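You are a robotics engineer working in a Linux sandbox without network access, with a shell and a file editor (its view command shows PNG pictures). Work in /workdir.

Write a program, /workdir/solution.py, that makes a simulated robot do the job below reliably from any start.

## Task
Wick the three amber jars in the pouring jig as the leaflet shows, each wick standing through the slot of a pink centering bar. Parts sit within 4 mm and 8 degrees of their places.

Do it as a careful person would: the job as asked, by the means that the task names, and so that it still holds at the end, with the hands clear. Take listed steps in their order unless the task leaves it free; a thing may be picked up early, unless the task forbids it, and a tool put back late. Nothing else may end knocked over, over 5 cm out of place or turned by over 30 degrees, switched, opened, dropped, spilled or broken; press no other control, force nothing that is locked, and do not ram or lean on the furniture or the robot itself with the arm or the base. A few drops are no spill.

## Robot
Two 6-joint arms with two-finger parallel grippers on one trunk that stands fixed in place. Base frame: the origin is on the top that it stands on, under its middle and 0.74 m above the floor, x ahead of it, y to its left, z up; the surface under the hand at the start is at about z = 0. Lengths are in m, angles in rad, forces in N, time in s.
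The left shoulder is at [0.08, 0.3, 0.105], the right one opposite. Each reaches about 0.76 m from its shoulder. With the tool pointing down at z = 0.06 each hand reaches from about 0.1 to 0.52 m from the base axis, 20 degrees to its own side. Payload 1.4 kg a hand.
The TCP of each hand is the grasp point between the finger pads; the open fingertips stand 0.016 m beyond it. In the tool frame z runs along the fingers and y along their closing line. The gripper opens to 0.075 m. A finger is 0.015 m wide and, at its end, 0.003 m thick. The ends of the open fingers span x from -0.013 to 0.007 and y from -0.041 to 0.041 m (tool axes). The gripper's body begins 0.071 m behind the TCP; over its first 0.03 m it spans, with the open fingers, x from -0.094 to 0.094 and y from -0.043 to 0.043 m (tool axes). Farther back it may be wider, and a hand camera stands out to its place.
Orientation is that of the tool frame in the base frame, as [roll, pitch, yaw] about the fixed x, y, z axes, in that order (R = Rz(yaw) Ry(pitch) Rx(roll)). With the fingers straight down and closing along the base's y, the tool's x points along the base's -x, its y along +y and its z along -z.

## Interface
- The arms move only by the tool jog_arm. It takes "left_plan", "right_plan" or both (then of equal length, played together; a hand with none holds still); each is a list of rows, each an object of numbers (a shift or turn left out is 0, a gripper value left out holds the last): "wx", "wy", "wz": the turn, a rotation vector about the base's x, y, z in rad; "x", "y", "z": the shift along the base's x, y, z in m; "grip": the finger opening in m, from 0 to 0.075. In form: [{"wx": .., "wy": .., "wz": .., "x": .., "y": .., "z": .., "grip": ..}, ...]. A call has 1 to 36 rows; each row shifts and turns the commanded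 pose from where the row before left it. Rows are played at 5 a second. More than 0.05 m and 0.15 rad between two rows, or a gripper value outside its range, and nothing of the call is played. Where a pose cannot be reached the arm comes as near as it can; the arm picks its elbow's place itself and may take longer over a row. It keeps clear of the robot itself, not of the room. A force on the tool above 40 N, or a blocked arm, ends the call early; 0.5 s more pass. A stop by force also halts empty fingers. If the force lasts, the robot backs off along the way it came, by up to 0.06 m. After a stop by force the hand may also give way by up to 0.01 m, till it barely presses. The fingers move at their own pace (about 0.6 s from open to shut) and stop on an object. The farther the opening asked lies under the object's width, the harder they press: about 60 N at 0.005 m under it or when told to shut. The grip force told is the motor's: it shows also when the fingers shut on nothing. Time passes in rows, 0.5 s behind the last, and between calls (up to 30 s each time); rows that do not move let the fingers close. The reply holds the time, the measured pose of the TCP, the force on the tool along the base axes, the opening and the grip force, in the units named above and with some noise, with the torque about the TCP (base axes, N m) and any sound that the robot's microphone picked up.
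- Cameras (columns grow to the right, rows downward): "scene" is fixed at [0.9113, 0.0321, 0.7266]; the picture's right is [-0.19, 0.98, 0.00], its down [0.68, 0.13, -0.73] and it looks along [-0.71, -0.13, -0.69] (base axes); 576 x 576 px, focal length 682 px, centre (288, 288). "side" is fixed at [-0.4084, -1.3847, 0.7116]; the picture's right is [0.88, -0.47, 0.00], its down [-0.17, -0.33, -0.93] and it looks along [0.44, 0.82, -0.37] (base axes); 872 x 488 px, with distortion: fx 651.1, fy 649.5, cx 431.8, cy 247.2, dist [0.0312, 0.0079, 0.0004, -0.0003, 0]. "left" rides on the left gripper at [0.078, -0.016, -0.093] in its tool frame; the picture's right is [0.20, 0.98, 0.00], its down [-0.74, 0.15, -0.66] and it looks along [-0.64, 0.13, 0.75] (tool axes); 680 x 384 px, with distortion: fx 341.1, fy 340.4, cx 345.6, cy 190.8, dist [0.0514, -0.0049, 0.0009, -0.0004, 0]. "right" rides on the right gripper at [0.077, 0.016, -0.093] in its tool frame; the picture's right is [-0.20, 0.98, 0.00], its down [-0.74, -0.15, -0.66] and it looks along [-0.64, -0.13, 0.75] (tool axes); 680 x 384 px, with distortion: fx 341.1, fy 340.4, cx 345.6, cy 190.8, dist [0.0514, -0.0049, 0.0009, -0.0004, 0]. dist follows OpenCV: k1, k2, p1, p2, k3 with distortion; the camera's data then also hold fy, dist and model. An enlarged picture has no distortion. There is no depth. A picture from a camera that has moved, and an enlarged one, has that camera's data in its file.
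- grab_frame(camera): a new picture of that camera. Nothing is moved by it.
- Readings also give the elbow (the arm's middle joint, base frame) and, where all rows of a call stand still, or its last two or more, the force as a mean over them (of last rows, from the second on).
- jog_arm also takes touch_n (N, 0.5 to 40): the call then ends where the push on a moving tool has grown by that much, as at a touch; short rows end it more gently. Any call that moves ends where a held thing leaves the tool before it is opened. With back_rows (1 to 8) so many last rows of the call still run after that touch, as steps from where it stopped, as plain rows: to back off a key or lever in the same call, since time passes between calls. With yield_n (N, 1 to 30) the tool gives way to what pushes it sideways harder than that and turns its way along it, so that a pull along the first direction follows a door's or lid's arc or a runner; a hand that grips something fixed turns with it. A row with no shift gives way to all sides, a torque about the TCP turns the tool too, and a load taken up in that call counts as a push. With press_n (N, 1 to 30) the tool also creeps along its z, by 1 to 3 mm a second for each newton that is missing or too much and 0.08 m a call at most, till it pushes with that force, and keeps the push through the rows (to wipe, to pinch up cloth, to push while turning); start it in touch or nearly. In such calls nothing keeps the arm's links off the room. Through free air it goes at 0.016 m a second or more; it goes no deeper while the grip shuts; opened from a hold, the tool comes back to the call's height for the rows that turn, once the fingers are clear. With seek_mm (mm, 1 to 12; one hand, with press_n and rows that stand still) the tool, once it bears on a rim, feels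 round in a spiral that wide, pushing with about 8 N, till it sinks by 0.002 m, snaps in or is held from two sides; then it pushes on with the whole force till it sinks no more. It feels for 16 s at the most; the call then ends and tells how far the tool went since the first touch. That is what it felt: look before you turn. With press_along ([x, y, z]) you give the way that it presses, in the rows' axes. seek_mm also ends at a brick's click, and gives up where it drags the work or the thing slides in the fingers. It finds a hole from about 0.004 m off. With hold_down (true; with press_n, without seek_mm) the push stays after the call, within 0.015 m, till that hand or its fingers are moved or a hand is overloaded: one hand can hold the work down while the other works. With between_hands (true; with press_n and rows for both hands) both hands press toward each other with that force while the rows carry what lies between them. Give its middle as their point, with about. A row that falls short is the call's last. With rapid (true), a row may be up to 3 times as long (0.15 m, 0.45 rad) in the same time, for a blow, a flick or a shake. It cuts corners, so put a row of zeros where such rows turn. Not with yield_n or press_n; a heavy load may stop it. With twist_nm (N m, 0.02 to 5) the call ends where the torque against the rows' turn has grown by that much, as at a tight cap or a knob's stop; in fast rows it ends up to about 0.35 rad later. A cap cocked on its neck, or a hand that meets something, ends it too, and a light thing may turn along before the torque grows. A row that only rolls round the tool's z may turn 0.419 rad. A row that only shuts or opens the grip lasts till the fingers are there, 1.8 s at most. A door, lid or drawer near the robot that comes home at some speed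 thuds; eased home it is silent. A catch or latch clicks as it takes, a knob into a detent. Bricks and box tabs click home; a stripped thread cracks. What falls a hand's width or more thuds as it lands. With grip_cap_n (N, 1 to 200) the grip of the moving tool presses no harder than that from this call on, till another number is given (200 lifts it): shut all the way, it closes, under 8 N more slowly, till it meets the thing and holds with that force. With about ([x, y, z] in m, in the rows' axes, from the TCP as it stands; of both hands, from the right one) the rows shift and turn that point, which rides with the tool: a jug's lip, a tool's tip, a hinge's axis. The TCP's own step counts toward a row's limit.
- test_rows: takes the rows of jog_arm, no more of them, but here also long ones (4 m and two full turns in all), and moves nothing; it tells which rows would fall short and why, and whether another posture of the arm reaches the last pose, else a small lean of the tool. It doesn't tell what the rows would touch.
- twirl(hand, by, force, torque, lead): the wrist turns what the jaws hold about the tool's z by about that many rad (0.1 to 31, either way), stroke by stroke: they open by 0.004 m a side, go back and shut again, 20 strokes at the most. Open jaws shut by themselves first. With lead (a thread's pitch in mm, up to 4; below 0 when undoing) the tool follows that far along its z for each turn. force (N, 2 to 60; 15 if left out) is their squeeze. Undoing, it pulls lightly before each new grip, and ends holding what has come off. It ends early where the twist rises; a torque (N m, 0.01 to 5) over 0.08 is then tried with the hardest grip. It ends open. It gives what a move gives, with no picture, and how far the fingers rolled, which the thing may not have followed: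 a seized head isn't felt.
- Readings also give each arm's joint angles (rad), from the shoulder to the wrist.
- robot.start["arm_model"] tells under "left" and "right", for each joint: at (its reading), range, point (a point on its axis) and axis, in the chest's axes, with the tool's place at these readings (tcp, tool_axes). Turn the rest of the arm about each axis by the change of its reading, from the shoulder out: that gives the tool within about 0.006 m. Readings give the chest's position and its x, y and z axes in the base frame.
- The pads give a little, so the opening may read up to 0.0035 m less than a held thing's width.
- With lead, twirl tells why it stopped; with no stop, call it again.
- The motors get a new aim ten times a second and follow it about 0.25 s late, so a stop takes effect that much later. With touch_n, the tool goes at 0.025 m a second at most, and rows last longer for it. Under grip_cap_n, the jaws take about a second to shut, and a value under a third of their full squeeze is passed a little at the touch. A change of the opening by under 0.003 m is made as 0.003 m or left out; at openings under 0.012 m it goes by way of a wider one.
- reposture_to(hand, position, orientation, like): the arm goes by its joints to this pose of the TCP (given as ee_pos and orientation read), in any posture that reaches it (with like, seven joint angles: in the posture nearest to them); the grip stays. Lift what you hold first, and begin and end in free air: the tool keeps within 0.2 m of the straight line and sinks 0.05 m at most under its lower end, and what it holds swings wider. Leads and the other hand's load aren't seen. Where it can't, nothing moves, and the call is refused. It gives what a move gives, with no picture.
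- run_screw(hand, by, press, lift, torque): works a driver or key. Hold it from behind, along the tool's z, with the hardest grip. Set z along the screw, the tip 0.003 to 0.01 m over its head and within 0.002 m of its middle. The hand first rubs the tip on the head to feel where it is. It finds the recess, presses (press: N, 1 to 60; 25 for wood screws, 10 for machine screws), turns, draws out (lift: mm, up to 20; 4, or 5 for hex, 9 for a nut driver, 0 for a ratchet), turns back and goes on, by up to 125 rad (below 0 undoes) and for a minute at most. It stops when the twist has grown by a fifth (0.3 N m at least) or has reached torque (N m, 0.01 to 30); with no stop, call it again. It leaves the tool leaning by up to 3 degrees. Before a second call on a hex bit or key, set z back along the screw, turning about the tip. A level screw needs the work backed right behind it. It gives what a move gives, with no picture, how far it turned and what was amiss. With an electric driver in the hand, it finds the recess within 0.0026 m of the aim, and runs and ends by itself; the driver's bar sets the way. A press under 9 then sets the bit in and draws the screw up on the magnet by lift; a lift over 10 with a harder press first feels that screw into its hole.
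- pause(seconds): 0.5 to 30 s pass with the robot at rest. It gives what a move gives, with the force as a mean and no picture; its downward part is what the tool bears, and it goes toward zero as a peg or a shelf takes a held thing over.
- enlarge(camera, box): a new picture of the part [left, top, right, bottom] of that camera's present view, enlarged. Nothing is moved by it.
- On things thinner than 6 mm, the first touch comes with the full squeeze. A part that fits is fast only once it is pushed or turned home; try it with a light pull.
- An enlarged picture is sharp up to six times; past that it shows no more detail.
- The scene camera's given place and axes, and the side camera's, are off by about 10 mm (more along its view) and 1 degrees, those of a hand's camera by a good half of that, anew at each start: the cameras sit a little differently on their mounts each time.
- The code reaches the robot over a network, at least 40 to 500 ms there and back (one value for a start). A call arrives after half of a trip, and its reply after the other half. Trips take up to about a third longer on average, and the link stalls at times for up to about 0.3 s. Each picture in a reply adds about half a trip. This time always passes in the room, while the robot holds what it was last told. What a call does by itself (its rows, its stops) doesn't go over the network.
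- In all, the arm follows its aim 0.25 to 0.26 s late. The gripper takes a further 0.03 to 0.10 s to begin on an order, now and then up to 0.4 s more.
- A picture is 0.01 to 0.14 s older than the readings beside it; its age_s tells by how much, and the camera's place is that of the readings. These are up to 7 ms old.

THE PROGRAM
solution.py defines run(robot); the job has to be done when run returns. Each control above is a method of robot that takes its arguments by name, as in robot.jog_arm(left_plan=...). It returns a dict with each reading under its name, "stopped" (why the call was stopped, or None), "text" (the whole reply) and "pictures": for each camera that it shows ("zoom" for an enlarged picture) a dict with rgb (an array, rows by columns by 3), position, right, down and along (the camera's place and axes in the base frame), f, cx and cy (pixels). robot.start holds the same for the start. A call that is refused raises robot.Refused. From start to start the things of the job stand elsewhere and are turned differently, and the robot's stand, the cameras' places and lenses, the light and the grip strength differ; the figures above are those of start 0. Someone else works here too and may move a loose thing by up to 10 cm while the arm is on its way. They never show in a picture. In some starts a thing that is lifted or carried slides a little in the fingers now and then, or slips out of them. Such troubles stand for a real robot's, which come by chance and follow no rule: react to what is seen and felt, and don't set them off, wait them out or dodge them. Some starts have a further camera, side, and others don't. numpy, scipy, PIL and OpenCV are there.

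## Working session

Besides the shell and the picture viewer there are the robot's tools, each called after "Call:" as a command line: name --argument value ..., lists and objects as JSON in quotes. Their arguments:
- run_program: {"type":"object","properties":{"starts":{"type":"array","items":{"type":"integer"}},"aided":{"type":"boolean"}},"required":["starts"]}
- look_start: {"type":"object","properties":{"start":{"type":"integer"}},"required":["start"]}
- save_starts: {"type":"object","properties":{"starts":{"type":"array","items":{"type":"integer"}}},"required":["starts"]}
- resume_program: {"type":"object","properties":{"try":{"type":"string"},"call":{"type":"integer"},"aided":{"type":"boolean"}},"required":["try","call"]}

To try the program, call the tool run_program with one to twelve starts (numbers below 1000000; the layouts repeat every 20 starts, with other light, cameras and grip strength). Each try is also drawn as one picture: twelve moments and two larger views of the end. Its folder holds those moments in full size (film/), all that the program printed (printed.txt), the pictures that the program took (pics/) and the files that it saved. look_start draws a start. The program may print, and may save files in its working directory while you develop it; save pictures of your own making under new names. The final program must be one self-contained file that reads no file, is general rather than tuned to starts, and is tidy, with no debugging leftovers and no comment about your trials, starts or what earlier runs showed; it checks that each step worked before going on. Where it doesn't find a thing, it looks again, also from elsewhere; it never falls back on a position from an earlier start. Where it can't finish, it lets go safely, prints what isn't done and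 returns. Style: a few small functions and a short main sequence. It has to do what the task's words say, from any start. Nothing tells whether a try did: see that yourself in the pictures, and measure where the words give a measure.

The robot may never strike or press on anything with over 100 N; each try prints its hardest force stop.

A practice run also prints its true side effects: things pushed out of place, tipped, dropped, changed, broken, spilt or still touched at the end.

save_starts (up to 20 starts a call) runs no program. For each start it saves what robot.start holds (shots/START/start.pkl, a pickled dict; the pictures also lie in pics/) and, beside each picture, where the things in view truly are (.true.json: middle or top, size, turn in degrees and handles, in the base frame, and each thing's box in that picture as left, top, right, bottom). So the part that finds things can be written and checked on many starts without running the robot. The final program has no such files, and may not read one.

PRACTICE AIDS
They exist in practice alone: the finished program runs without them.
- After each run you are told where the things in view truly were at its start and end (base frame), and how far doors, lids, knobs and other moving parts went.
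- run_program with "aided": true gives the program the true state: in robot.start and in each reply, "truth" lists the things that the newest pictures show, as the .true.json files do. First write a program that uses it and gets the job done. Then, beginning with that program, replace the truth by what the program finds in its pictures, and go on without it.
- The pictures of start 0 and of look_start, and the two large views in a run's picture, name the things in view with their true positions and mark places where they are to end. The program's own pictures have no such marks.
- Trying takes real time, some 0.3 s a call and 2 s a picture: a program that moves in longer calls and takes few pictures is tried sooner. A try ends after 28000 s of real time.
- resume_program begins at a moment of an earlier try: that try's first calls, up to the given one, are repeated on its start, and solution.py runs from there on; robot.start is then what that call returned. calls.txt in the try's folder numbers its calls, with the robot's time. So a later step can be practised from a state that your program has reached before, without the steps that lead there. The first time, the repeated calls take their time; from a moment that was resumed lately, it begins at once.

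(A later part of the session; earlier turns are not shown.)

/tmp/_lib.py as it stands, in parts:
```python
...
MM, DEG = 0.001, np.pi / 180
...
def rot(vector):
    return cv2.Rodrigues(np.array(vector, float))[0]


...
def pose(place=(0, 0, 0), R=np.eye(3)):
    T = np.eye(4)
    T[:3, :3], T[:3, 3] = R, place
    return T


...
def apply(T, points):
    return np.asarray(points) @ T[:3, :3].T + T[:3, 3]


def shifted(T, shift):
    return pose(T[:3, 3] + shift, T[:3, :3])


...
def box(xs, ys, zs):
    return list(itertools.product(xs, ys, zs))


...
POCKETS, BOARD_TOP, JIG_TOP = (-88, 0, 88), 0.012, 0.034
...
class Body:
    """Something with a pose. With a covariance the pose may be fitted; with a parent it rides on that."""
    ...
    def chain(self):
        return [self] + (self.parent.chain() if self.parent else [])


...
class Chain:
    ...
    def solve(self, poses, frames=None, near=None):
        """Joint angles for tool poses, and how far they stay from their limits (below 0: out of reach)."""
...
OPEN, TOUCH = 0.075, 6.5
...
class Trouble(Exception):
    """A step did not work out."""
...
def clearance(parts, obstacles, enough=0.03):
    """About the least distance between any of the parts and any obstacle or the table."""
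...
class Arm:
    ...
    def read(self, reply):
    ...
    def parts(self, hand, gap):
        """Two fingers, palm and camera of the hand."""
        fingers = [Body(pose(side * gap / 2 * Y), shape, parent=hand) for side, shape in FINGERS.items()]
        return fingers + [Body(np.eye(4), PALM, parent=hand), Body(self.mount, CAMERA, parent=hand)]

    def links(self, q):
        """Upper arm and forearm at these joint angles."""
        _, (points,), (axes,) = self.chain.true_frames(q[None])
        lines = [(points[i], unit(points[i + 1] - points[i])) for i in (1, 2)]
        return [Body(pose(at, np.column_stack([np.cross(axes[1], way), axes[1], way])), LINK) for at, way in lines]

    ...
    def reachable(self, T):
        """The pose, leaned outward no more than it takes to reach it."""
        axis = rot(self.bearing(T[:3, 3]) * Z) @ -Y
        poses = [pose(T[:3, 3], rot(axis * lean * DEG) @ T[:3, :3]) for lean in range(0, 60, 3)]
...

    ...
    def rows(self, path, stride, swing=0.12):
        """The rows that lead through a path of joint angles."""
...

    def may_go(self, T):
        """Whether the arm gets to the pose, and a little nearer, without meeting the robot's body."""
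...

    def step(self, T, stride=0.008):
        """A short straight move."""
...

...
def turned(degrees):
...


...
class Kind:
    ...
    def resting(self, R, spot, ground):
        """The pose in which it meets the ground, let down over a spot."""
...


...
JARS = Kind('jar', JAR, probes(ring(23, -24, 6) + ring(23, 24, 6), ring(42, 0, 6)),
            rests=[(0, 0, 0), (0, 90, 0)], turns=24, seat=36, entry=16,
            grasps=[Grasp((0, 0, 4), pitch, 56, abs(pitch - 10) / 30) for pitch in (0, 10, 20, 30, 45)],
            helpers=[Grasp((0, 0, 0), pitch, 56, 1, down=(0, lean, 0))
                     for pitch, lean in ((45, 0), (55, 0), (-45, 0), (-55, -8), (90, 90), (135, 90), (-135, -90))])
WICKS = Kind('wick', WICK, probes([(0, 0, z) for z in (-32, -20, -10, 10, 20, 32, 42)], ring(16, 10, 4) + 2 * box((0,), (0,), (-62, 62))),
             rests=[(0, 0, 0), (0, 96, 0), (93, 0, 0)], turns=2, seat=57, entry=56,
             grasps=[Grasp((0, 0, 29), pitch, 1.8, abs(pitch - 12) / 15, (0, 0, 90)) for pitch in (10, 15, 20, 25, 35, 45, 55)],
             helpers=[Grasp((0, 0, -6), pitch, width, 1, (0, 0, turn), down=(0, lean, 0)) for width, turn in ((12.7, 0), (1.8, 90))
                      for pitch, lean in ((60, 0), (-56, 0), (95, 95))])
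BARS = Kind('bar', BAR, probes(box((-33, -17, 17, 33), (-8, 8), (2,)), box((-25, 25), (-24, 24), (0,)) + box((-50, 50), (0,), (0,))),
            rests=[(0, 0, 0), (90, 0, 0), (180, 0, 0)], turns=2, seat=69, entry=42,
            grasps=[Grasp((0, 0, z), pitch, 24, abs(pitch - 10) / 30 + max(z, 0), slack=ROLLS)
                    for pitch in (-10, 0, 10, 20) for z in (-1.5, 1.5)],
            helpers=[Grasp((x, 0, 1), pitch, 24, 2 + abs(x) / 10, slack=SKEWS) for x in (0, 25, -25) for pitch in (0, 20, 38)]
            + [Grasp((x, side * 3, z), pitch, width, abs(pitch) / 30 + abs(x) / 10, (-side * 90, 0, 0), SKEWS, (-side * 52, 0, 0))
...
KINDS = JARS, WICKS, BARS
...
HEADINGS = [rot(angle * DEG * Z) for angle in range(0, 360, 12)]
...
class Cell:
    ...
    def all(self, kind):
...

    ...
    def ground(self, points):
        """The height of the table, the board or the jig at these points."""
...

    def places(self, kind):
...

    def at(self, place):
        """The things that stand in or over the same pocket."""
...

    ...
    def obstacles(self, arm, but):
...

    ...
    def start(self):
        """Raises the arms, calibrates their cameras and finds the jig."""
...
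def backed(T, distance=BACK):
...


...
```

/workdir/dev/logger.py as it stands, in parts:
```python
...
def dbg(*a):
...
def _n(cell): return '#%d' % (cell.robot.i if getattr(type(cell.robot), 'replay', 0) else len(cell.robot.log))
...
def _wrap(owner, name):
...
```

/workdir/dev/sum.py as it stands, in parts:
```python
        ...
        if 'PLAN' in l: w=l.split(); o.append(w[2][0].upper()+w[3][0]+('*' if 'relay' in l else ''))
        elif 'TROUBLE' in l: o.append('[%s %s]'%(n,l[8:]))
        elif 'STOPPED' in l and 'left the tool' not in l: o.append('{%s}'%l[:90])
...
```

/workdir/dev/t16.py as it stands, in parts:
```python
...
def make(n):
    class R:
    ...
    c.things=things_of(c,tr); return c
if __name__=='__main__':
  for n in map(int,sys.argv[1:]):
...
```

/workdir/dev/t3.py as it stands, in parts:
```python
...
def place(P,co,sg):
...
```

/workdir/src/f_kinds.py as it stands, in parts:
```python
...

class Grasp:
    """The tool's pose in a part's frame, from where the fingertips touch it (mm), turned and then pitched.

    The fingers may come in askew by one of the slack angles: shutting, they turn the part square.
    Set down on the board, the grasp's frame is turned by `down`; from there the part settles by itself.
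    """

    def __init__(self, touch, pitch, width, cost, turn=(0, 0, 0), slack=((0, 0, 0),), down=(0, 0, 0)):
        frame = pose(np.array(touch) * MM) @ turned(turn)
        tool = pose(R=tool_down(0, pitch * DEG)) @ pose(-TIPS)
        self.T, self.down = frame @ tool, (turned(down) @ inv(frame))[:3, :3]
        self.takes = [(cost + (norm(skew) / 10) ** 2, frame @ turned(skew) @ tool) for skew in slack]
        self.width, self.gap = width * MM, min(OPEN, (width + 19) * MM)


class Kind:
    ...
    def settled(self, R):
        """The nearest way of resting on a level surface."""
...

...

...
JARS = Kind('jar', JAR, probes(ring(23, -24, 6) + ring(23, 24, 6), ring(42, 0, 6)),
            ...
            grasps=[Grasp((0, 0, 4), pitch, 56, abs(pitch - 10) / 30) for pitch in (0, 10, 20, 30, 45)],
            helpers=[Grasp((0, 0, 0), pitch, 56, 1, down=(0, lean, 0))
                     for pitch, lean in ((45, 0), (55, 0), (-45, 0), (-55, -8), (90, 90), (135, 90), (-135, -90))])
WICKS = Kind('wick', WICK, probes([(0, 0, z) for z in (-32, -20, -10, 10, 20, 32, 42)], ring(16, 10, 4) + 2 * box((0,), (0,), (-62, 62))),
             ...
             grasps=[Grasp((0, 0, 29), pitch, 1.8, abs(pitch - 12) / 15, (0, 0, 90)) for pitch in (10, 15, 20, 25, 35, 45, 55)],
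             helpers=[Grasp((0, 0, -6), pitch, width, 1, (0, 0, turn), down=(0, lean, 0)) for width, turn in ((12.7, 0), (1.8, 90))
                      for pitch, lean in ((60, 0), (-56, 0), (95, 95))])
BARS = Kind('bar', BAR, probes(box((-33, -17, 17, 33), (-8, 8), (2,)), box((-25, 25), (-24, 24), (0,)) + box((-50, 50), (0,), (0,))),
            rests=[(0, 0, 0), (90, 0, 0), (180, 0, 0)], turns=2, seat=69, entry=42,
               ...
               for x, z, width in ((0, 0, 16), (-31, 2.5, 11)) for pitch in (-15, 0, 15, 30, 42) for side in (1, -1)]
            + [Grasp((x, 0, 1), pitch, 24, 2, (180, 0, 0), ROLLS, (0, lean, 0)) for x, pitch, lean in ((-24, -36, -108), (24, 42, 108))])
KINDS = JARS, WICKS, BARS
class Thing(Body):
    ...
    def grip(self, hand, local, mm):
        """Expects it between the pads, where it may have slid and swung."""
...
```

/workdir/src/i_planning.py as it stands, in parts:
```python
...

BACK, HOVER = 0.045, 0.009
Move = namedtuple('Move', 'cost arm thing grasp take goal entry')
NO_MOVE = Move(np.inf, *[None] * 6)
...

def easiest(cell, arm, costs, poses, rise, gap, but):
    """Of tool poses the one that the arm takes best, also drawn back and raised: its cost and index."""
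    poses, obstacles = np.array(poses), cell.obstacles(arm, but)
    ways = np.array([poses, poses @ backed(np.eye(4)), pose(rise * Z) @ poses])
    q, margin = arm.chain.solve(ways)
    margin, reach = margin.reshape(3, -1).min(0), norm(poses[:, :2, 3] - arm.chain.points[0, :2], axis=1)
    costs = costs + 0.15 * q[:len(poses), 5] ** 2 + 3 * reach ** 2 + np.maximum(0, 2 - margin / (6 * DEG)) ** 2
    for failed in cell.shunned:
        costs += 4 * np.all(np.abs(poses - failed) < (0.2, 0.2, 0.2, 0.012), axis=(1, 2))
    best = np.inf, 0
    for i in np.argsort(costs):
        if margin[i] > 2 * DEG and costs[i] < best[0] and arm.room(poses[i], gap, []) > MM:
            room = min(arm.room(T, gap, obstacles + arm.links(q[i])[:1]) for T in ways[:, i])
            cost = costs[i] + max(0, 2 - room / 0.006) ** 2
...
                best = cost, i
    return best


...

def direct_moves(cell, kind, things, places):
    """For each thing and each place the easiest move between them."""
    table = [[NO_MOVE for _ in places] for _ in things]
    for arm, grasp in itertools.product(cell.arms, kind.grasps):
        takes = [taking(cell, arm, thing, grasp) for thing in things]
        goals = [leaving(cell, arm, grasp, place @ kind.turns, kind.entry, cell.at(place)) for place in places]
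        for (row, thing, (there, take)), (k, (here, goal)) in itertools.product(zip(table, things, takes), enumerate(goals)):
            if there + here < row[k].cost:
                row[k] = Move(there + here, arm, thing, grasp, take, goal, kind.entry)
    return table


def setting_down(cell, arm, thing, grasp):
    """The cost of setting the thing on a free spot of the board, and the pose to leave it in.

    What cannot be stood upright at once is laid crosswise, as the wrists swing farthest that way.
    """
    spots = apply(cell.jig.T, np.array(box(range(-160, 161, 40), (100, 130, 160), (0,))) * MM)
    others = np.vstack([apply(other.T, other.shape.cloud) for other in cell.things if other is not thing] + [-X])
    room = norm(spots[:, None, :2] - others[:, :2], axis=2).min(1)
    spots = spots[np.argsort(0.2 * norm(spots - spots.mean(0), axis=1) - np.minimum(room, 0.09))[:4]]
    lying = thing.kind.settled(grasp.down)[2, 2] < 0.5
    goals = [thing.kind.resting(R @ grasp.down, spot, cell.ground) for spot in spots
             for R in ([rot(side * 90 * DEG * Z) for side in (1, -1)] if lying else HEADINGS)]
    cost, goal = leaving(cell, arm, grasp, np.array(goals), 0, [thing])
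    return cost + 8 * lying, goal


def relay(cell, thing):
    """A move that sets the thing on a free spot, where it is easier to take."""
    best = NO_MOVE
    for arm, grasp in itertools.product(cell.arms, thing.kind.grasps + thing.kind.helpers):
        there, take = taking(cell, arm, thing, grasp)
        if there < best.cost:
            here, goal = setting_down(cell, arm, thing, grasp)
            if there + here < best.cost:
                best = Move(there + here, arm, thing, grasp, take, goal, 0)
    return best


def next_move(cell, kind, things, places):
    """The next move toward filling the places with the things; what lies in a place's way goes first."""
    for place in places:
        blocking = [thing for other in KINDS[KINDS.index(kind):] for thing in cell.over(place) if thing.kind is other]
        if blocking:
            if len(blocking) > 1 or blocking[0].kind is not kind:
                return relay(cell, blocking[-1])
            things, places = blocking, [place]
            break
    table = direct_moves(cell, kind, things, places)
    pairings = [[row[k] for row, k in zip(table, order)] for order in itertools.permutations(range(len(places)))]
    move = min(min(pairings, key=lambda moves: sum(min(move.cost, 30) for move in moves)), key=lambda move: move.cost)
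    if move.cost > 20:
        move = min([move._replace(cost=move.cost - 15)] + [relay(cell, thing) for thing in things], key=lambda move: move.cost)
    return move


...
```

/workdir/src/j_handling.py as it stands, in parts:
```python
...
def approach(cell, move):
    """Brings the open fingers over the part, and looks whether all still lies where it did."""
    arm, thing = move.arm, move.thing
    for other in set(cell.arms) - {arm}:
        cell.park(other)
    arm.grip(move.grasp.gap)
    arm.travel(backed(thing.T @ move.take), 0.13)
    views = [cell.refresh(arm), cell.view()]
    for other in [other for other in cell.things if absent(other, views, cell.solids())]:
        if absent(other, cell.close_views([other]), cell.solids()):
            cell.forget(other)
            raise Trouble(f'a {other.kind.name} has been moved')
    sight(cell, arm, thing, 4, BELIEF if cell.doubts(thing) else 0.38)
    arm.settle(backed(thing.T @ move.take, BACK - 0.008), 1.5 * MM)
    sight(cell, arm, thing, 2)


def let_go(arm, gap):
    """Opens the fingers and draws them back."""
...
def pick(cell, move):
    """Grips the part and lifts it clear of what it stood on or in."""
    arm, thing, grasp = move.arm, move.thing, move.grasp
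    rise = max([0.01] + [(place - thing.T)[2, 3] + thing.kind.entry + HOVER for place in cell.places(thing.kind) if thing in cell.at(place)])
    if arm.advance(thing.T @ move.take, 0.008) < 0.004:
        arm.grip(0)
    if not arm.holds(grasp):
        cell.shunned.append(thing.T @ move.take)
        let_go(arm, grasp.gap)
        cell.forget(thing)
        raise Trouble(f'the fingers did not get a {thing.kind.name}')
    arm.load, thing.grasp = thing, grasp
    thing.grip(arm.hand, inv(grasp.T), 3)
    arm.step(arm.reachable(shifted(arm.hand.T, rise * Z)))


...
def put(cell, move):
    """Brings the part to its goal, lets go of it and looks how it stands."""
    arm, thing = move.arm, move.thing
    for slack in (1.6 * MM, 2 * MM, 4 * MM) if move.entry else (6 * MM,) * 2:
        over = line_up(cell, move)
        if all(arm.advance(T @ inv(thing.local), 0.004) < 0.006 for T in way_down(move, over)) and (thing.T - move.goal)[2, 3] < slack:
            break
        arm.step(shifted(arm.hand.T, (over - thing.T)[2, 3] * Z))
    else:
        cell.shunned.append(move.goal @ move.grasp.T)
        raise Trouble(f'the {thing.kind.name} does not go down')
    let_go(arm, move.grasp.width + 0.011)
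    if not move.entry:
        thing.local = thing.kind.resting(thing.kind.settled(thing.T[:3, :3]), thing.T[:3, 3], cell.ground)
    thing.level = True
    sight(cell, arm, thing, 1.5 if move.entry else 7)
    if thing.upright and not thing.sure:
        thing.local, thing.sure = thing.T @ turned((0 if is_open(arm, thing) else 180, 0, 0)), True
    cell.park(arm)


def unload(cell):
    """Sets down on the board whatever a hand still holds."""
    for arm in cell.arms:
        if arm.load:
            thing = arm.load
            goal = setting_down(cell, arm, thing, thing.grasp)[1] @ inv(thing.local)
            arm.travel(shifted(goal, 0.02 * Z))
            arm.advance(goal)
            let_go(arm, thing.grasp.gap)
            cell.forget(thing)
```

```bash
cd /workdir/dev; cat > why.py <<'E'
from t16 import *
def why(c,arm,poses,gap,but,rise=0.02,top=3):
    poses=np.array(poses); ob=c.obstacles(arm,but); ways=np.array([poses,poses@backed(np.eye(4)),pose(rise*Z)@poses]); q,m=arm.chain.solve(ways); m=m.reshape(3,-1).min(0); rows=[]
    for i in np.argsort(-m)[:40]:
        if m[i]<-0.3: continue
        rs=[]
        for w,T in enumerate(ways[:,i]):
            for k,p in enumerate(arm.parts(Body(T),gap)):
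                rs.append((clearance([p],[]),w,k,'table'))
                rs+=[(clearance([Body(p.T,p.shape)],[o]),w,k,([n for n,v in globals().items() if v is o.shape]+['?'])[0]) for o in ob+arm.links(q[i])[:1]]
        r=min(rs,key=lambda r:r[0]); qq=q.reshape(3,-1,6)[:,i]; j=np.minimum(qq-arm.chain.limits[:,0],arm.chain.limits[:,1]-qq).min(0).argmin()
        rows.append((min(m[i]/DEG,r[0]/MM),'m%.0f(j%d) room %.1f way%d part%d %s'%(m[i]/DEG,j,r[0]/MM,r[1],r[2],r[3])))
    return ' ; '.join(r[1] for r in sorted(rows,reverse=True)[:top])
def report(c,th,gis):
    k=th.kind
    for gi in gis:
        g=(k.grasps+k.helpers)[gi]
        for a in c.arms:
            t=why(c,a,[th.T@tu@T for _,T in g.takes for tu in k.turns],g.gap,[th],top=1)
            spot=apply(c.jig.T,[0,.13,0])
            d=why(c,a,[k.resting(R@g.down,spot,c.ground)@g.T for R in HEADINGS],g.width+.011,c.things,0.009,top=1)
            print('  g%d %s take: %s || down: %s'%(gi,a.side[0],t,d))
def lay(n,kind,turn,xy,yaw):
    c=make(n)
    for k in KINDS[:KINDS.index(kind)+1]:
        for t,p in zip(c.all(k),c.places(k)): t.local=p
    th=c.all(kind)[-1]; th.local=kind.resting(rot(yaw*DEG*Z)@turned(turn)[:3,:3],np.r_[xy,0]*MM,c.ground); return c,th
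if __name__=='__main__':
    print(make(0).arms[0].chain.limits/DEG)
    c,th=lay(9,JARS,(0,90,0),(360,-20),90); report(c,th,range(5,9))
    c,th=lay(9,WICKS,(0,96,0),(346,-83),132); report(c,th,range(7,10))
    c,th=lay(9,WICKS,(0,96,0),(360,-20),90); report(c,th,range(7,10))
    c,th=lay(9,BARS,(180,0,0),(360,-20),90); report(c,th,(-2,-1))
E
OMP_NUM_THREADS=1 python3 why.py
```

```text
[[-148.  173.]
 [ -88.  118.]
 [   2.  175.]
 [ -88.   88.]
 [   2.  178.]
 [-118.  118.]]
  g5 l take: m-3(j5) room -4.6 way0 part2 BOARD || down: m55(j4) room 25.1 way0 part0 BOARD
  g5 r take:  || down: m52(j4) room 25.1 way0 part0 BOARD
  g6 l take: m-4(j5) room 5.0 way1 part0 JAR || down: m34(j4) room 5.2 way0 part3 BOARD
  g6 r take:  || down: m30(j3) room 5.0 way0 part3 BOARD
  g7 l take: m53(j2) room 9.6 way0 part2 WICK || down: m17(j5) room 16.8 way0 part2 BOARD
  g7 r take:  || down: m25(j5) room 20.1 way0 part2 BOARD
  g8 l take: m44(j3) room 8.0 way0 part0 BAR || down: m17(j5) room 15.6 way0 part2 BOARD
  g8 r take:  || down: m25(j5) room 19.3 way0 part2 BOARD
  g7 l take:  || down: m9(j3) room 1.2 way0 part3 BOARD
  g7 r take: m17(j3) room -23.5 way2 part2 JAR || down: m28(j3) room 1.0 way0 part3 BOARD
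  g8 l take: m67(j2) room -19.9 way2 part3 JAR || down: m18(j5) room 5.5 way0 part2 BOARD
  g8 r take: m13(j5) room -9.2 way1 part3 JAR || down: m28(j5) room 6.3 way0 part2 BOARD
  g9 l take:  || down: m9(j3) room 7.3 way0 part0 BOARD
  g9 r take: m20(j3) room 3.2 way0 part1 BAR || down: m9(j3) room 7.3 way0 part0 BOARD
  g7 l take: m-9(j5) room -2.5 way0 part1 BAR || down: m9(j3) room 1.2 way0 part3 BOARD
  g7 r take:  || down: m28(j3) room 1.0 way0 part3 BOARD
  g8 l take: m55(j3) room -2.4 way0 part0 BAR || down: m18(j5) room 5.5 way0 part2 BOARD
  g8 r take:  || down: m28(j5) room 6.3 way0 part2 BOARD
  g9 l take: m-15(j5) room -3.3 way0 part1 BAR || down: m9(j3) room 7.3 way0 part0 BOARD
  g9 r take: m9(j3) room -3.3 way0 part1 BAR || down: m9(j3) room 7.3 way0 part0 BOARD
  g-2 l take: m-9(j5) room -4.8 way0 part0 BOARD || down: m8(j5) room -44.3 way0 part3 table
  g-2 r take: m-4(j5) room -4.8 way0 part1 BOARD || down: m27(j4) room -44.6 way0 part3 table
  g-1 l take: m56(j4) room 2.4 way0 part0 BOARD || down: m9(j5) room -27.8 way0 part2 table
  g-1 r take: m53(j4) room 2.4 way0 part0 BOARD || down: m6(j3) room -27.8 way0 part2 table
```

```bash
cd /workdir && cat > dev/sub.py <<'E'
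def sub(f,a,b,n=1):
    f='/workdir/'+f; s=open(f).read(); assert s.count(a)>=1,(f,a); open(f,'w').write(s.replace(a,b) if n==0 else s.replace(a,b,n))
def between(f,a,b,new):
    f='/workdir/'+f; s=open(f).read(); i=s.index(a); j=s.index(b,i) if b else len(s); open(f,'w').write(s[:i]+new+s[j:])
E
cd dev; python3 - <<'E'
from sub import *
sub('src/f_kinds.py','''class Grasp:
''','''Take = namedtuple('Take', 'cost T gap')


class Grasp:
''')
sub('src/f_kinds.py','''        self.T, self.down = frame @ tool, (turned(down) @ inv(frame))[:3, :3]
        self.takes = [(cost + (norm(skew) / 10) ** 2, frame @ turned(skew) @ tool) for skew in slack]
        self.width, self.gap = width * MM, min(OPEN, (width + 19) * MM)
''','''        self.T, self.down, self.width = frame @ tool, (turned(down) @ inv(frame))[:3, :3], width * MM
        self.takes = [Take(cost + (norm(skew) / 10) ** 2 + tight, frame @ turned(skew) @ tool,
                           min(OPEN, (width + spare + 0.3 * norm(skew)) * MM))
                      for skew in slack for tight, spare in ((0, 18), (1.5, 9))]
''')
between('src/f_kinds.py',"             helpers=[Grasp((0, 0, -6)","BARS = Kind",'''             helpers=[Grasp((0, 0, 0), pitch, width, 1, (0, 0, turn)) for width, turn in ((12.7, 0), (1.8, 90)) for pitch in (60, -56)]
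             + [Grasp((x, 0, -18), 95, width, 1, (0, 0, turn), down=(0, 95, 0)) for x, width, turn in ((4, 12.7, 0), (0, 1.8, 90))])
''')
sub('src/f_kinds.py',"((-24, -36, -108), (24, 42, 108))","((27, -36, -106), (-27, 40, 106))")
between('src/i_planning.py','def easiest','def direct_moves','''def easiest(cell, arm, takes, rise, but):
    """Of tool poses the one that the arm takes best, also drawn back and raised: its cost and index."""
    costs, poses, gaps = map(np.array, zip(*takes))
    ways = np.array([poses, poses @ backed(np.eye(4)), pose(rise * Z) @ poses])
    q, margin = arm.chain.solve(ways)
    margin, reach = margin.reshape(3, -1).min(0), norm(poses[:, :2, 3] - arm.chain.points[0, :2], axis=1)
    costs = costs + 0.15 * q[:len(poses), 5] ** 2 + 3 * reach ** 2 + np.maximum(0, 2 - margin / (6 * DEG)) ** 2
    for failed in cell.shunned:
        costs += 4 * np.all(np.abs(poses - failed) < (0.2, 0.2, 0.2, 0.012), axis=(1, 2))
    best, obstacles = (np.inf, 0), cell.obstacles(arm, but)
    for i in np.argsort(costs):
        if margin[i] > 2 * DEG and costs[i] < best[0] and arm.room(poses[i], gaps[i], []) > MM:
            room = min(arm.room(T, gaps[i], obstacles + arm.links(q[i])[:1]) for T in ways[:, i])
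            cost = costs[i] + max(0, 2 - room / 0.006) ** 2
            if room > MM and cost < best[0] and arm.may_go(poses[i]):
                best = cost, i
    return best


def taking(cell, arm, thing, grasp, place):
    """The easiest way to take the thing by this grasp where it lies so, in the thing's frame."""
    takes = [take._replace(T=turn @ take.T) for take in grasp.takes for turn in thing.kind.turns]
    cost, i = easiest(cell, arm, [take._replace(T=place @ take.T) for take in takes], 0.02, [thing, *cell.at(place)])
    return takes[i]._replace(cost=cost)


def leaving(cell, arm, grasp, goals, entry, but):
    """The cost of bringing a part to the easiest of the goals (each after its own cost), and that goal."""
    cost, i = easiest(cell, arm, [Take(cost, goal @ grasp.T, grasp.width + RELEASE) for cost, goal in goals], entry + HOVER, but)
    return cost, goals[i][1]


''')
between('src/i_planning.py','def direct_moves','def next_move','''def direct_moves(cell, kind, things, places):
    """For each thing and each place the easiest move between them."""
    table = [[NO_MOVE for _ in places] for _ in things]
    for arm, grasp in itertools.product(cell.arms, kind.grasps):
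        takes = [taking(cell, arm, thing, grasp, thing.T) for thing in things]
        goals = [leaving(cell, arm, grasp, [(0, place @ turn) for turn in kind.turns], kind.entry, cell.at(place)) for place in places]
        for (row, thing, take), (k, (cost, goal)) in itertools.product(zip(table, things, takes), enumerate(goals)):
            if take.cost + cost < row[k].cost:
                row[k] = Move(take.cost + cost, arm, thing, grasp, take, goal, kind.entry)
    return table


def righting(cell, thing, place):
    """What it would cost to stand the thing upright from this pose."""
    return 6 + min(20, *(taking(cell, arm, thing, grasp, place).cost for arm in cell.arms for grasp in thing.kind.helpers
                         if grasp.down[2, 2] > 0.9))


def setting_down(cell, arm, thing, grasp):
    """The cost of setting the thing on a free spot of the board, and the pose to leave it in."""
    spots = apply(cell.jig.T, np.array(box(range(-200, 201, 40), (100, 130, 160), (0,))) * MM)
    others = np.vstack([apply(other.T, other.shape.cloud) for other in cell.things if other is not thing] + [-X])
    room = norm(spots[:, None, :2] - others[:, :2], axis=2).min(1)
    spots = spots[np.argsort(0.2 * norm(spots - spots.mean(0), axis=1) - np.minimum(room, 0.09))[:4]]
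    lying = thing.kind.settled(grasp.down)[2, 2] < 0.5
    goals = [thing.kind.resting(R @ grasp.down, spot, cell.ground) for spot in spots for R in (HEADINGS[7:24:4] if lying else HEADINGS)]
    return leaving(cell, arm, grasp, [(righting(cell, thing, goal) if lying else 0, goal) for goal in goals], 0, [thing])


def relay(cell, thing):
    """A move that sets the thing on a free spot, where it is easier to take."""
    best = NO_MOVE
    for grasp, arm in itertools.product(thing.kind.grasps + thing.kind.helpers, cell.arms):
        take = taking(cell, arm, thing, grasp, thing.T)
        if take.cost < best.cost:
            cost, goal = setting_down(cell, arm, thing, grasp)
            if take.cost + cost < best.cost:
                best = Move(take.cost + cost, arm, thing, grasp, take, goal, 0)
    return best


def cheapest(moves):
    return min(moves, key=lambda move: move.cost, default=NO_MOVE)


''')
between('src/i_planning.py',"    move = min(min(pairings",None,'''    move = cheapest(min(pairings, key=lambda moves: sum(min(move.cost, 30) for move in moves)))
    return move if move.cost < 20 else cheapest([move._replace(cost=move.cost - 15)] + [relay(cell, thing) for thing in things])


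def plan(cell, kind, things, places):
    """The next move; where none of the things can be taken, one that clears a neighbour away."""
    if not things:
        raise Trouble(f'a {kind.name} is not to be seen')
    move = next_move(cell, kind, things, places)
    if np.isinf(move.cost):
        loose = [other for other in cell.things if other not in things and cell.ground(other.T[None, :3, 3]) < JIG_TOP]
        move = cheapest(relay(cell, other) for other in loose if min(norm(other.T[:2, 3] - thing.T[:2, 3]) for thing in things) < 0.09)
    if np.isinf(move.cost):
        raise Trouble(f'no {kind.name} can be taken where it lies')
    return move


''')
sub('src/i_planning.py',"BACK, HOVER = 0.045, 0.009","BACK, HOVER, RELEASE = 0.045, 0.009, 0.011")
sub('src/j_handling.py',"move.take","move.take.T",0)
sub('src/j_handling.py',"arm.grip(move.grasp.gap)","arm.grip(move.take.gap)")
sub('src/j_handling.py',"let_go(arm, grasp.gap)","let_go(arm, move.take.gap)")
sub('src/j_handling.py',"move.grasp.width + 0.011","move.grasp.width + RELEASE")
sub('src/j_handling.py',"let_go(arm, thing.grasp.gap)","let_go(arm, thing.grasp.width + RELEASE)")
sub('dev/why.py',"[th.T@tu@T for _,T in g.takes for tu in k.turns],g.gap","[th.T@tu@T for _,T,_ in g.takes[1::2] for tu in k.turns],g.width+.009")
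E
export OMP_NUM_THREADS=1; (timeout 570 python3 t23.py 12 bi jl > /tmp/a.txt & timeout 570 python3 t23.py 12 wf we > /tmp/b.txt; wait; cat /tmp/a.txt /tmp/b.txt)
```

```text
bi FAIL [L9 387,-34 ax132] | R*38(6) R4(3) | FAIL [L9 281,-179 ax26] | R*38(6) L4(2) | R*38(6) R4(3) | R*38(6) L4(2) | R*38(6) R4(2) | L*38(8) R4(2) | FAIL [L3 395,-289 ax-5] | FAIL [L13 394,-62 ax25] | L*38(7) R4(2) | FAIL [L7 192,-90 ax-98]
jl L*10(12) R*8(4) L1(1) | L*8(2) L1(1) | L*9(10) L4(2) | R*10(12) L4(2) | L*6(4) R2(1) | L*8(2) L1(1) | R4(3) | L*10(10) R*8(5) R2(1) | L*8(3) L1(1) | L*8(2) L1(1) | L*9(10) L4(2) | L4(3)
wf R*11(16) R*7(5) R2(2) | L*8(6) L2(2) | L*11(16) L*11(16) L*11(16) L*11(16) L*11(16) LOOP [L9 396,55 ax26] | R*11(34) R*11(34) R*11(34) R*11(34) R*11(34) LOOP [L5 403,-46 ax46] | L*11(19) R*8(6) R3(2) | FAIL [L17 345,-82 ax104] | R*11(16) L*8(6) L2(2) | R*11(16) L*8(6) R2(2) | R*7(6) R3(2) | R*11(15) R*7(5) R2(2) | R*8(6) R2(2) | R*11(16) R*7(5) R4(4)
we L6(9) | R*10(4) L2(2) | L*12(14) R*10(4) L4(3) | L*10(4) R1(1) | L*12(11) R*10(4) L2(2) | R6(6) | R*12(11) L*10(4) R1(1) | L*12(12) R*10(5) L2(2) | L6(7) | R*12(31) R*12(31) R*12(31) R*12(31) R*12(31) R*12(31) LOOP [L10 460,-102 ax66] | R6(6) | L6(6)
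```

```bash
cd /workdir/dev; python3 - <<'E'
from sub import *
between('src/i_planning.py','def setting_down','def relay','''def setting_down(cell, arm, thing, grasp):
    """The cost of setting the thing on a free spot of the board, and the pose to leave it in."""
    spots = apply(cell.jig.T, np.array(box(range(-200, 201, 50), (105, 150), (0,))) * MM)
    others = np.vstack([apply(other.T, other.shape.cloud) for other in cell.things if other is not thing] + [-X])
    rooms = norm(spots[:, None, :2] - others[:, :2], axis=2).min(1) - norm(thing.shape.cloud @ grasp.down[:2].T, axis=1).max()
    lying = thing.kind.settled(grasp.down)[2, 2] < 0.5
    goals = [(max(0, 3 - room / 0.012) ** 2, thing.kind.resting(R @ grasp.down, spot, cell.ground))
             for spot, room in zip(spots, rooms) if room >= min(0.012, rooms.max()) for R in HEADINGS[7:24:4] * lying or HEADINGS[::2]]
    return leaving(cell, arm, grasp, [(cost + (lying and righting(cell, thing, goal)), goal) for cost, goal in goals], 0, [thing])


''')
E
export OMP_NUM_THREADS=1; (time timeout 570 python3 t23.py 12 we jl > /tmp/a.txt & time timeout 570 python3 t23.py 12 wf > /tmp/b.txt; wait; cat /tmp/a.txt /tmp/b.txt) 2>&1 | grep -v '^$\|user\|sys'
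```

```text
Traceback (most recent call last):
  File "/workdir/dev/t23.py", line 22, in <module>
    try: m=plan(c,kind,things,places)
           ~~~~^^^^^^^^^^^^^^^^^^^^^^
  File "/tmp/_lib.py", line 1251, in plan
    move = next_move(cell, kind, things, places)
  File "/tmp/_lib.py", line 1244, in next_move
    return move if move.cost < 20 else cheapest([move._replace(cost=move.cost - 15)] + [relay(cell, thing) for thing in things])
                                                                                        ~~~~~^^^^^^^^^^^^^
  File "/tmp/_lib.py", line 1222, in relay
    cost, goal = setting_down(cell, arm, thing, grasp)
                 ~~~~~~~~~~~~^^^^^^^^^^^^^^^^^^^^^^^^^
  File "/tmp/_lib.py", line 1212, in setting_down
    for spot, room in zip(spots, rooms) if room >= min(0.012, rooms.max()) for R in HEADINGS[7:24:4] * lying or HEADINGS[::2]]
                                                                                    ~~~~~~~~~~~~~~~~~^~~~~~~
TypeError: can't multiply sequence by non-int of type 'numpy.bool'
real	0m2.365s
Traceback (most recent call last):
  File "/workdir/dev/t23.py", line 22, in <module>
    try: m=plan(c,kind,things,places)
           ~~~~^^^^^^^^^^^^^^^^^^^^^^
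  File "/tmp/_lib.py", line 1254, in plan
    move = cheapest(relay(cell, other) for other in loose if min(norm(other.T[:2, 3] - thing.T[:2, 3]) for thing in things) < 0.09)
  File "/tmp/_lib.py", line 1229, in cheapest
    return min(moves, key=lambda move: move.cost, default=NO_MOVE)
  File "/tmp/_lib.py", line 1254, in <genexpr>
    move = cheapest(relay(cell, other) for other in loose if min(norm(other.T[:2, 3] - thing.T[:2, 3]) for thing in things) < 0.09)
                    ~~~~~^^^^^^^^^^^^^
  File "/tmp/_lib.py", line 1222, in relay
    cost, goal = setting_down(cell, arm, thing, grasp)
                 ~~~~~~~~~~~~^^^^^^^^^^^^^^^^^^^^^^^^^
  File "/tmp/_lib.py", line 1212, in setting_down
    for spot, room in zip(spots, rooms) if room >= min(0.012, rooms.max()) for R in HEADINGS[7:24:4] * lying or HEADINGS[::2]]
                                                                                    ~~~~~~~~~~~~~~~~~^~~~~~~
TypeError: can't multiply sequence by non-int of type 'numpy.bool'
real	0m2.525s
```

```bash
cd /workdir/dev; python3 - <<'E'
from sub import *
between('src/i_planning.py','def setting_down','def relay','''def free_spots(cell, thing, radius):
    """Spots on the board before the jig with room for this radius, each after a cost for what lies near."""
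    spots = apply(cell.jig.T, np.array(box(range(-200, 201, 50), (105, 150), (0,))) * MM)
    others = np.vstack([apply(other.T, other.shape.cloud) for other in cell.things if other is not thing] + [-X])
    rooms = norm(spots[:, None, :2] - others[:, :2], axis=2).min(1) - radius
    return [(max(0, 3 - room / 0.012) ** 2, spot) for spot, room in zip(spots, rooms) if room >= min(0.012, rooms.max())]


def setting_down(cell, arm, thing, grasp):
    """The cost of setting the thing on a free spot, and the pose to leave it in."""
    standing = thing.kind.settled(grasp.down)[2, 2] > 0.5
    goals = [(cost, thing.kind.resting(R @ grasp.down, spot, cell.ground))
             for cost, spot in free_spots(cell, thing, norm(thing.shape.cloud @ grasp.down[:2].T, axis=1).max())
             for R in (HEADINGS[::2] if standing else HEADINGS[7:24:4])]
    if not standing:
        goals = [(cost + righting(cell, thing, goal), goal) for cost, goal in goals]
    return leaving(cell, arm, grasp, goals, 0, [thing])


''')
E
export OMP_NUM_THREADS=1; (time timeout 570 python3 t23.py 12 we jl > /tmp/a.txt & time timeout 570 python3 t23.py 12 wf > /tmp/b.txt; wait; cat /tmp/a.txt /tmp/b.txt) 2>&1 | grep -v '^$\|user\|sys'
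```

```text
real	2m27.581s
real	3m14.954s
we L*10(4) L3(2) | R*12(11) R6(6) | R*12(12) R5(6) | L*10(4) R3(2) | R*10(5) R3(2) | L*10(4) L4(3) | R*10(4) R2(2) | FAIL [L16 397,-44 ax-161] | R6(6) | FAIL [L15 390,-172 ax8] | L*12(11) L6(6) | R6(6)
jl L*9(10) L4(2) | L*9(9) L4(2) | L*6(3) L1(1) | L*8(2) L1(1) | L*9(10) L4(2) | L*8(2) L1(1) | L4(3) | R*8(4) L1(1) | R4(7) | L*6(4) L1(0) | L4(2) | L*8(4) L1(1)
wf R*11(16) L*8(5) L3(2) | L*8(6) L2(2) | L*11(15) L*7(4) L3(2) | R*11(17) L*8(5) L4(3) | L*11(18) L*7(4) L3(3) | FAIL [L17 345,-82 ax104] | R*11(16) R*7(4) R3(2) | R*11(16) R*7(5) R1(1) | R*7(5) R1(1) | R*11(15) R*7(4) R2(1) | R*8(6) R1(1) | R*11(16) R*7(4) L5(4)
```

```bash
cd /workdir/dev; python3 - <<'E'
from sub import *
sub('src/f_kinds.py',"(90, 90), (135, 90), (-135, -90))","(90, 90), (-90, -90), (135, 90), (-135, -90))")
sub('src/f_kinds.py',"[Grasp((x, 0, -18), 95, width, 1, (0, 0, turn), down=(0, 95, 0)) for x, width, turn in ((4, 12.7, 0), (0, 1.8, 90))])",
 "[Grasp((side * deep, 0, -18), side * 95, width, 1, (0, 0, turn), down=(0, side * 95, 0))\n                for deep, width, turn in ((4, 12.7, 0), (0, 1.8, 90)) for side in (1, -1)])")
sub('src/i_planning.py',"for R in (HEADINGS[::2] if standing else HEADINGS[7:24:4])]","for R in HEADINGS[::2 if standing else 4]]")
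sub('src/i_planning.py','''    return 6 + min(20,''','''    if place[0, 2] > 0.5:
        return 26
    return 6 + min(20,''')
s=open('/workdir/src/i_planning.py').read().replace('''    if place[0, 2] > 0.5:
        return 26
''','').replace("for cost, goal in goals]\n    return leaving","for cost, goal in goals if goal[0, 2] < 0.3]\n    return leaving"); open('/workdir/src/i_planning.py','w').write(s)
E
export OMP_NUM_THREADS=1; (time timeout 570 python3 t23.py 14 we bi > /tmp/a.txt & time timeout 570 python3 t23.py 20 wf > /tmp/b.txt; wait; cat /tmp/a.txt /tmp/b.txt) 2>&1 | grep -v '^$\|user\|sys'
```

```text
real	3m46.984s
real	7m15.326s
we L*10(4) L3(2) | R*13(12) L*10(4) R3(2) | R*13(12) L*10(4) L1(1) | L*10(4) R3(2) | R*10(5) R3(2) | L*10(4) L4(3) | R*10(4) R2(2) | FAIL [L16 397,-44 ax-161] | R6(6) | FAIL [L15 390,-172 ax8] | L*13(11) L5(6) | R6(6) | L*10(4) L4(3) | L*14(11) L*10(3) L1(1)
bi R*38(7) L3(13) | R*37(11) R4(2) | FAIL [L15 179,-166 ax118] | FAIL [L17 329,-253 ax157] | FAIL [L18 99,-159 ax-82] | R*37(5) R6(3) | FAIL [L18 452,-63 ax7] | R*37(5) R4(3) | FAIL [L9 236,-238 ax179] | FAIL [L19 359,72 ax156] | FAIL [L13 266,-279 ax26] | R*37(5) R4(2) | FAIL [L10 315,-262 ax-155] | R*38(6) R4(2)
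wf R*12(16) R*8(5) R2(2) | L*8(6) L2(2) | L*11(16) R*8(5) R2(1) | R*11(17) L*8(5) L4(3) | L*12(15) L*7(4) L3(3) | R*12(16) R*8(5) R1(1) | R*12(16) R*7(4) R3(2) | R*11(16) L*8(5) L4(3) | R*7(5) R1(1) | R*11(15) R*7(5) R2(1) | R*8(6) R1(1) | R*12(15) R*7(4) L5(4) | R*12(16) R*7(5) R5(4) | R*12(16) R*8(5) R3(2) | R*7(5) R2(2) | R*7(5) R1(1) | R*11(16) L*8(5) L4(3) | L*11(18) R*8(5) R1(1) | L*11(15) L*7(4) L2(1) | R*12(16) R*7(5) R2(2)
```

```bash
cd /workdir/dev; OMP_NUM_THREADS=1 python3 - <<'E'
from why import *
c,th=lay(16,WICKS,(93,0,0),(397,-44),-161+90); print(th.T[:3,2]); report(c,th,(5,6,9,10,13,14))
c,th=lay(15,WICKS,(93,0,0),(390,-172),8+90); print(th.T[:3,2]); report(c,th,(5,6,9,10,13,14))
E
```

```text
[-0.94 -0.33 -0.05]
  g5 l take: m25(j5) room -22.0 way2 part1 JAR || down: m62(j2) room 30.0 way0 part0 table
  g5 r take:  || down: m65(j3) room 30.0 way0 part0 table
  g6 l take: m23(j5) room -23.3 way2 part1 JAR || down: m40(j4) room 30.0 way0 part0 table
  g6 r take:  || down: m45(j4) room 30.0 way0 part0 table
  g9 l take: m17(j5) room -21.4 way0 part1 JAR || down: m15(j3) room 7.5 way0 part3 BOARD
  g9 r take:  || down: m40(j4) room 6.9 way0 part3 BOARD
  g10 l take: m25(j3) room -5.2 way0 part3 JAR || down: m12(j5) room 12.3 way0 part2 BOARD
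  g10 r take: m59(j2) room -18.0 way0 part3 JAR || down: m20(j5) room 12.3 way0 part2 BOARD
  g13 l take: m-2(j3) room 9.2 way0 part0 BOARD || down: m10(j3) room 11.6 way0 part0 BOARD
  g13 r take:  || down: m1(j3) room 11.6 way0 part0 BOARD
  g14 l take:  || down: m11(j3) room 11.6 way0 part0 BOARD
  g14 r take:  || down: m5(j3) room 11.6 way0 part0 BOARD
[ 0.99  0.14 -0.05]
  g5 l take:  || down: m64(j3) room 30.0 way0 part0 table
  g5 r take:  || down: m60(j2) room 30.0 way0 part0 table
  g6 l take:  || down: m59(j4) room 30.0 way0 part0 table
  g6 r take:  || down: m37(j4) room 30.0 way0 part0 table
  g9 l take:  || down: m44(j4) room 6.5 way0 part3 BOARD
  g9 r take:  || down: m32(j4) room 7.4 way0 part3 BOARD
  g10 l take:  || down: m12(j5) room 10.4 way0 part2 BOARD
  g10 r take:  || down: m23(j5) room 12.3 way0 part2 BOARD
  g13 l take:  || down: 
  g13 r take: m20(j3) room 9.2 way0 part0 BOARD || down: m13(j3) room 11.6 way0 part0 BOARD
  g14 l take:  || down: m-3(j3) room 11.6 way0 part0 BOARD
  g14 r take:  || down: m15(j3) room 11.6 way0 part0 BOARD
```

```bash
cd /workdir/dev; python3 - <<'E'
from sub import *
between('src/f_kinds.py',"             helpers=[Grasp((0, 0, 0), pitch, width, 1, (0, 0, turn))","BARS = Kind",'''             helpers=[Grasp((0, 0, 0), pitch, width, 1, (0, 0, turn), TWISTS) for width, turn in ((12.7, 0), (1.8, 90)) for pitch in (60, -56)]
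             + [Grasp((np.sign(pitch) * deep, 0, -18), pitch, width, 1, (0, 0, turn), TWISTS, (0, np.sign(pitch) * 95, 0))
                for deep, width, turn in ((3, 12.7, 0), (0, 1.8, 90)) for pitch in (110, -80)])
''')
sub('src/f_kinds.py',"ROLLS, SKEWS = box(range(-21, 22, 7), (0,), (0,)), box(range(-28, 29, 7), (0,), (-20, 0, 20))",
"ROLLS, TWISTS = box(range(-21, 22, 7), (0,), (0,)), box((0,), (0,), (-14, 0, 14))\nSKEWS = box(range(-28, 29, 7), (0,), (-20, 0, 20))")
sub('src/f_kinds.py',"(90, 90), (-90, -90), (135, 90)","(105, 90), (-75, -90), (135, 90)")
E
export OMP_NUM_THREADS=1; (time timeout 570 python3 t23.py 24 we > /tmp/a.txt & time timeout 570 python3 t23.py 12 jl wf > /tmp/b.txt; wait; cat /tmp/a.txt /tmp/b.txt) 2>&1 | grep -v '^$\|user\|sys'
```

```text
real	8m33.537s
real	9m30.017s
we L*10(4) L3(2) | R*13(12) L5(6) | L*14(11) L*10(3) L1(1) | L*10(4) R3(2) | R*10(5) R3(2) | L*10(4) L4(3) | R*10(4) R2(2) | R*14(11) R*10(4) R1(1) | R6(6) | R*13(15) L*10(4) R3(2) | L*13(15) L*10(4) L2(2) | R6(6) | L*10(4) L4(3) | L*9(7) L1(1) | L*10(7) L3(2) | R*10(7) R3(2) | R*14(11) R*10(4) L2(2) | R*13(12) L*10(4) R4(3) | R*13(12) L6(7) | R*9(4) R2(2) | L6(6) | R*10(4) R3(3) | R*14(11) R*10(3) R2(2) | L*10(4) R3(2)
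```

```bash
cd /workdir/dev; python3 - <<'E'
from sub import *
sub('src/i_planning.py',"    return 6 + min(20, *(taking(cell, arm, thing, grasp, place).cost for arm in cell.arms for grasp in thing.kind.helpers\n                         if grasp.down[2, 2] > 0.9))",
"    return min(20, *(taking(cell, arm, thing, grasp, place).cost for arm in cell.arms for grasp in thing.kind.helpers if grasp.down[2, 2] > 0.9))")
sub('src/i_planning.py',"    return [(max(0, 3 - room / 0.012) ** 2, spot) for spot, room in zip(spots, rooms) if room >= min(0.012, rooms.max())]",
"    return [(max(0, 3 - rooms[i] / 0.012) ** 2, spots[i]) for i in np.argsort(-rooms) if rooms[i] >= min(0.012, rooms.max())]")
sub('src/i_planning.py',"for cost, goal in goals if goal[0, 2] < 0.3]","for cost, goal in goals[:64] if goal[0, 2] < 0.3]")
sub('src/f_kinds.py',"Grasp((0, 0, 0), pitch, 56, 1, down=(0, lean, 0))","Grasp((0, 0, 0), pitch, 56, 1 + abs(lean) / 12, down=(0, lean, 0))")
sub('src/f_kinds.py',"-18), pitch, width, 1,","-18), pitch, width, 8,")
E
cat > chaos.py <<'E'

# ---- dev only: lets go of a load on its way, now and then, to try the recovery
_CH = dict(rng=None, done=set())
@_wrap(Arm, 'travel')
def _(old, arm, goal, *a):
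    if _CH['rng'] is None: _CH['rng'] = np.random.default_rng(int(arm.cell.robot.start['right_ee_pos'][2] * 1e4 + arm.cell.robot.start['left_ee_pos'][0] * 1e4))
    rng, load = _CH['rng'], arm.load
    if load and load.kind not in _CH['done'] and rng.random() < 0.45:
        _CH['done'].add(load.kind)
        tilt = rot(rng.uniform(0, 7) * Z) @ X * rng.uniform(5, 28) * DEG
        T = arm.reachable(pose(arm.hand.T[:3, 3] + rng.uniform(0.02, 0.05) * Z, rot(tilt) @ arm.hand.T[:3, :3]))
        if arm.room(T, arm.gap, arm.cell.obstacles(arm, [load]), load) < 0.005: T = arm.reachable(shifted(arm.hand.T, 0.04 * Z))
        arm.step(T)
        dbg(_n(arm.cell), 'CHAOS drop', load.kind.name, (load.T[:3, 3] * 1000).round())
        arm.cell.robot.jog_arm(**{arm.side + '_plan': [{'grip': min(OPEN, arm.gap + 0.02)}, {'x': 0.0}, {'x': 0.0}]})
        arm.grip(0)
    return old(arm, goal, *a)
E
python3 - <<'E'
from sub import *
sub('dev/sum.py',"        elif 'TROUBLE' in l","        elif 'CHAOS' in l: o.append('CHAOS')\n        elif 'TROUBLE' in l")
E
cd ..; ./build.sh dev/logger.py dev/chaos.py dev/recorder.py
```

```text
1630 solution.py
```

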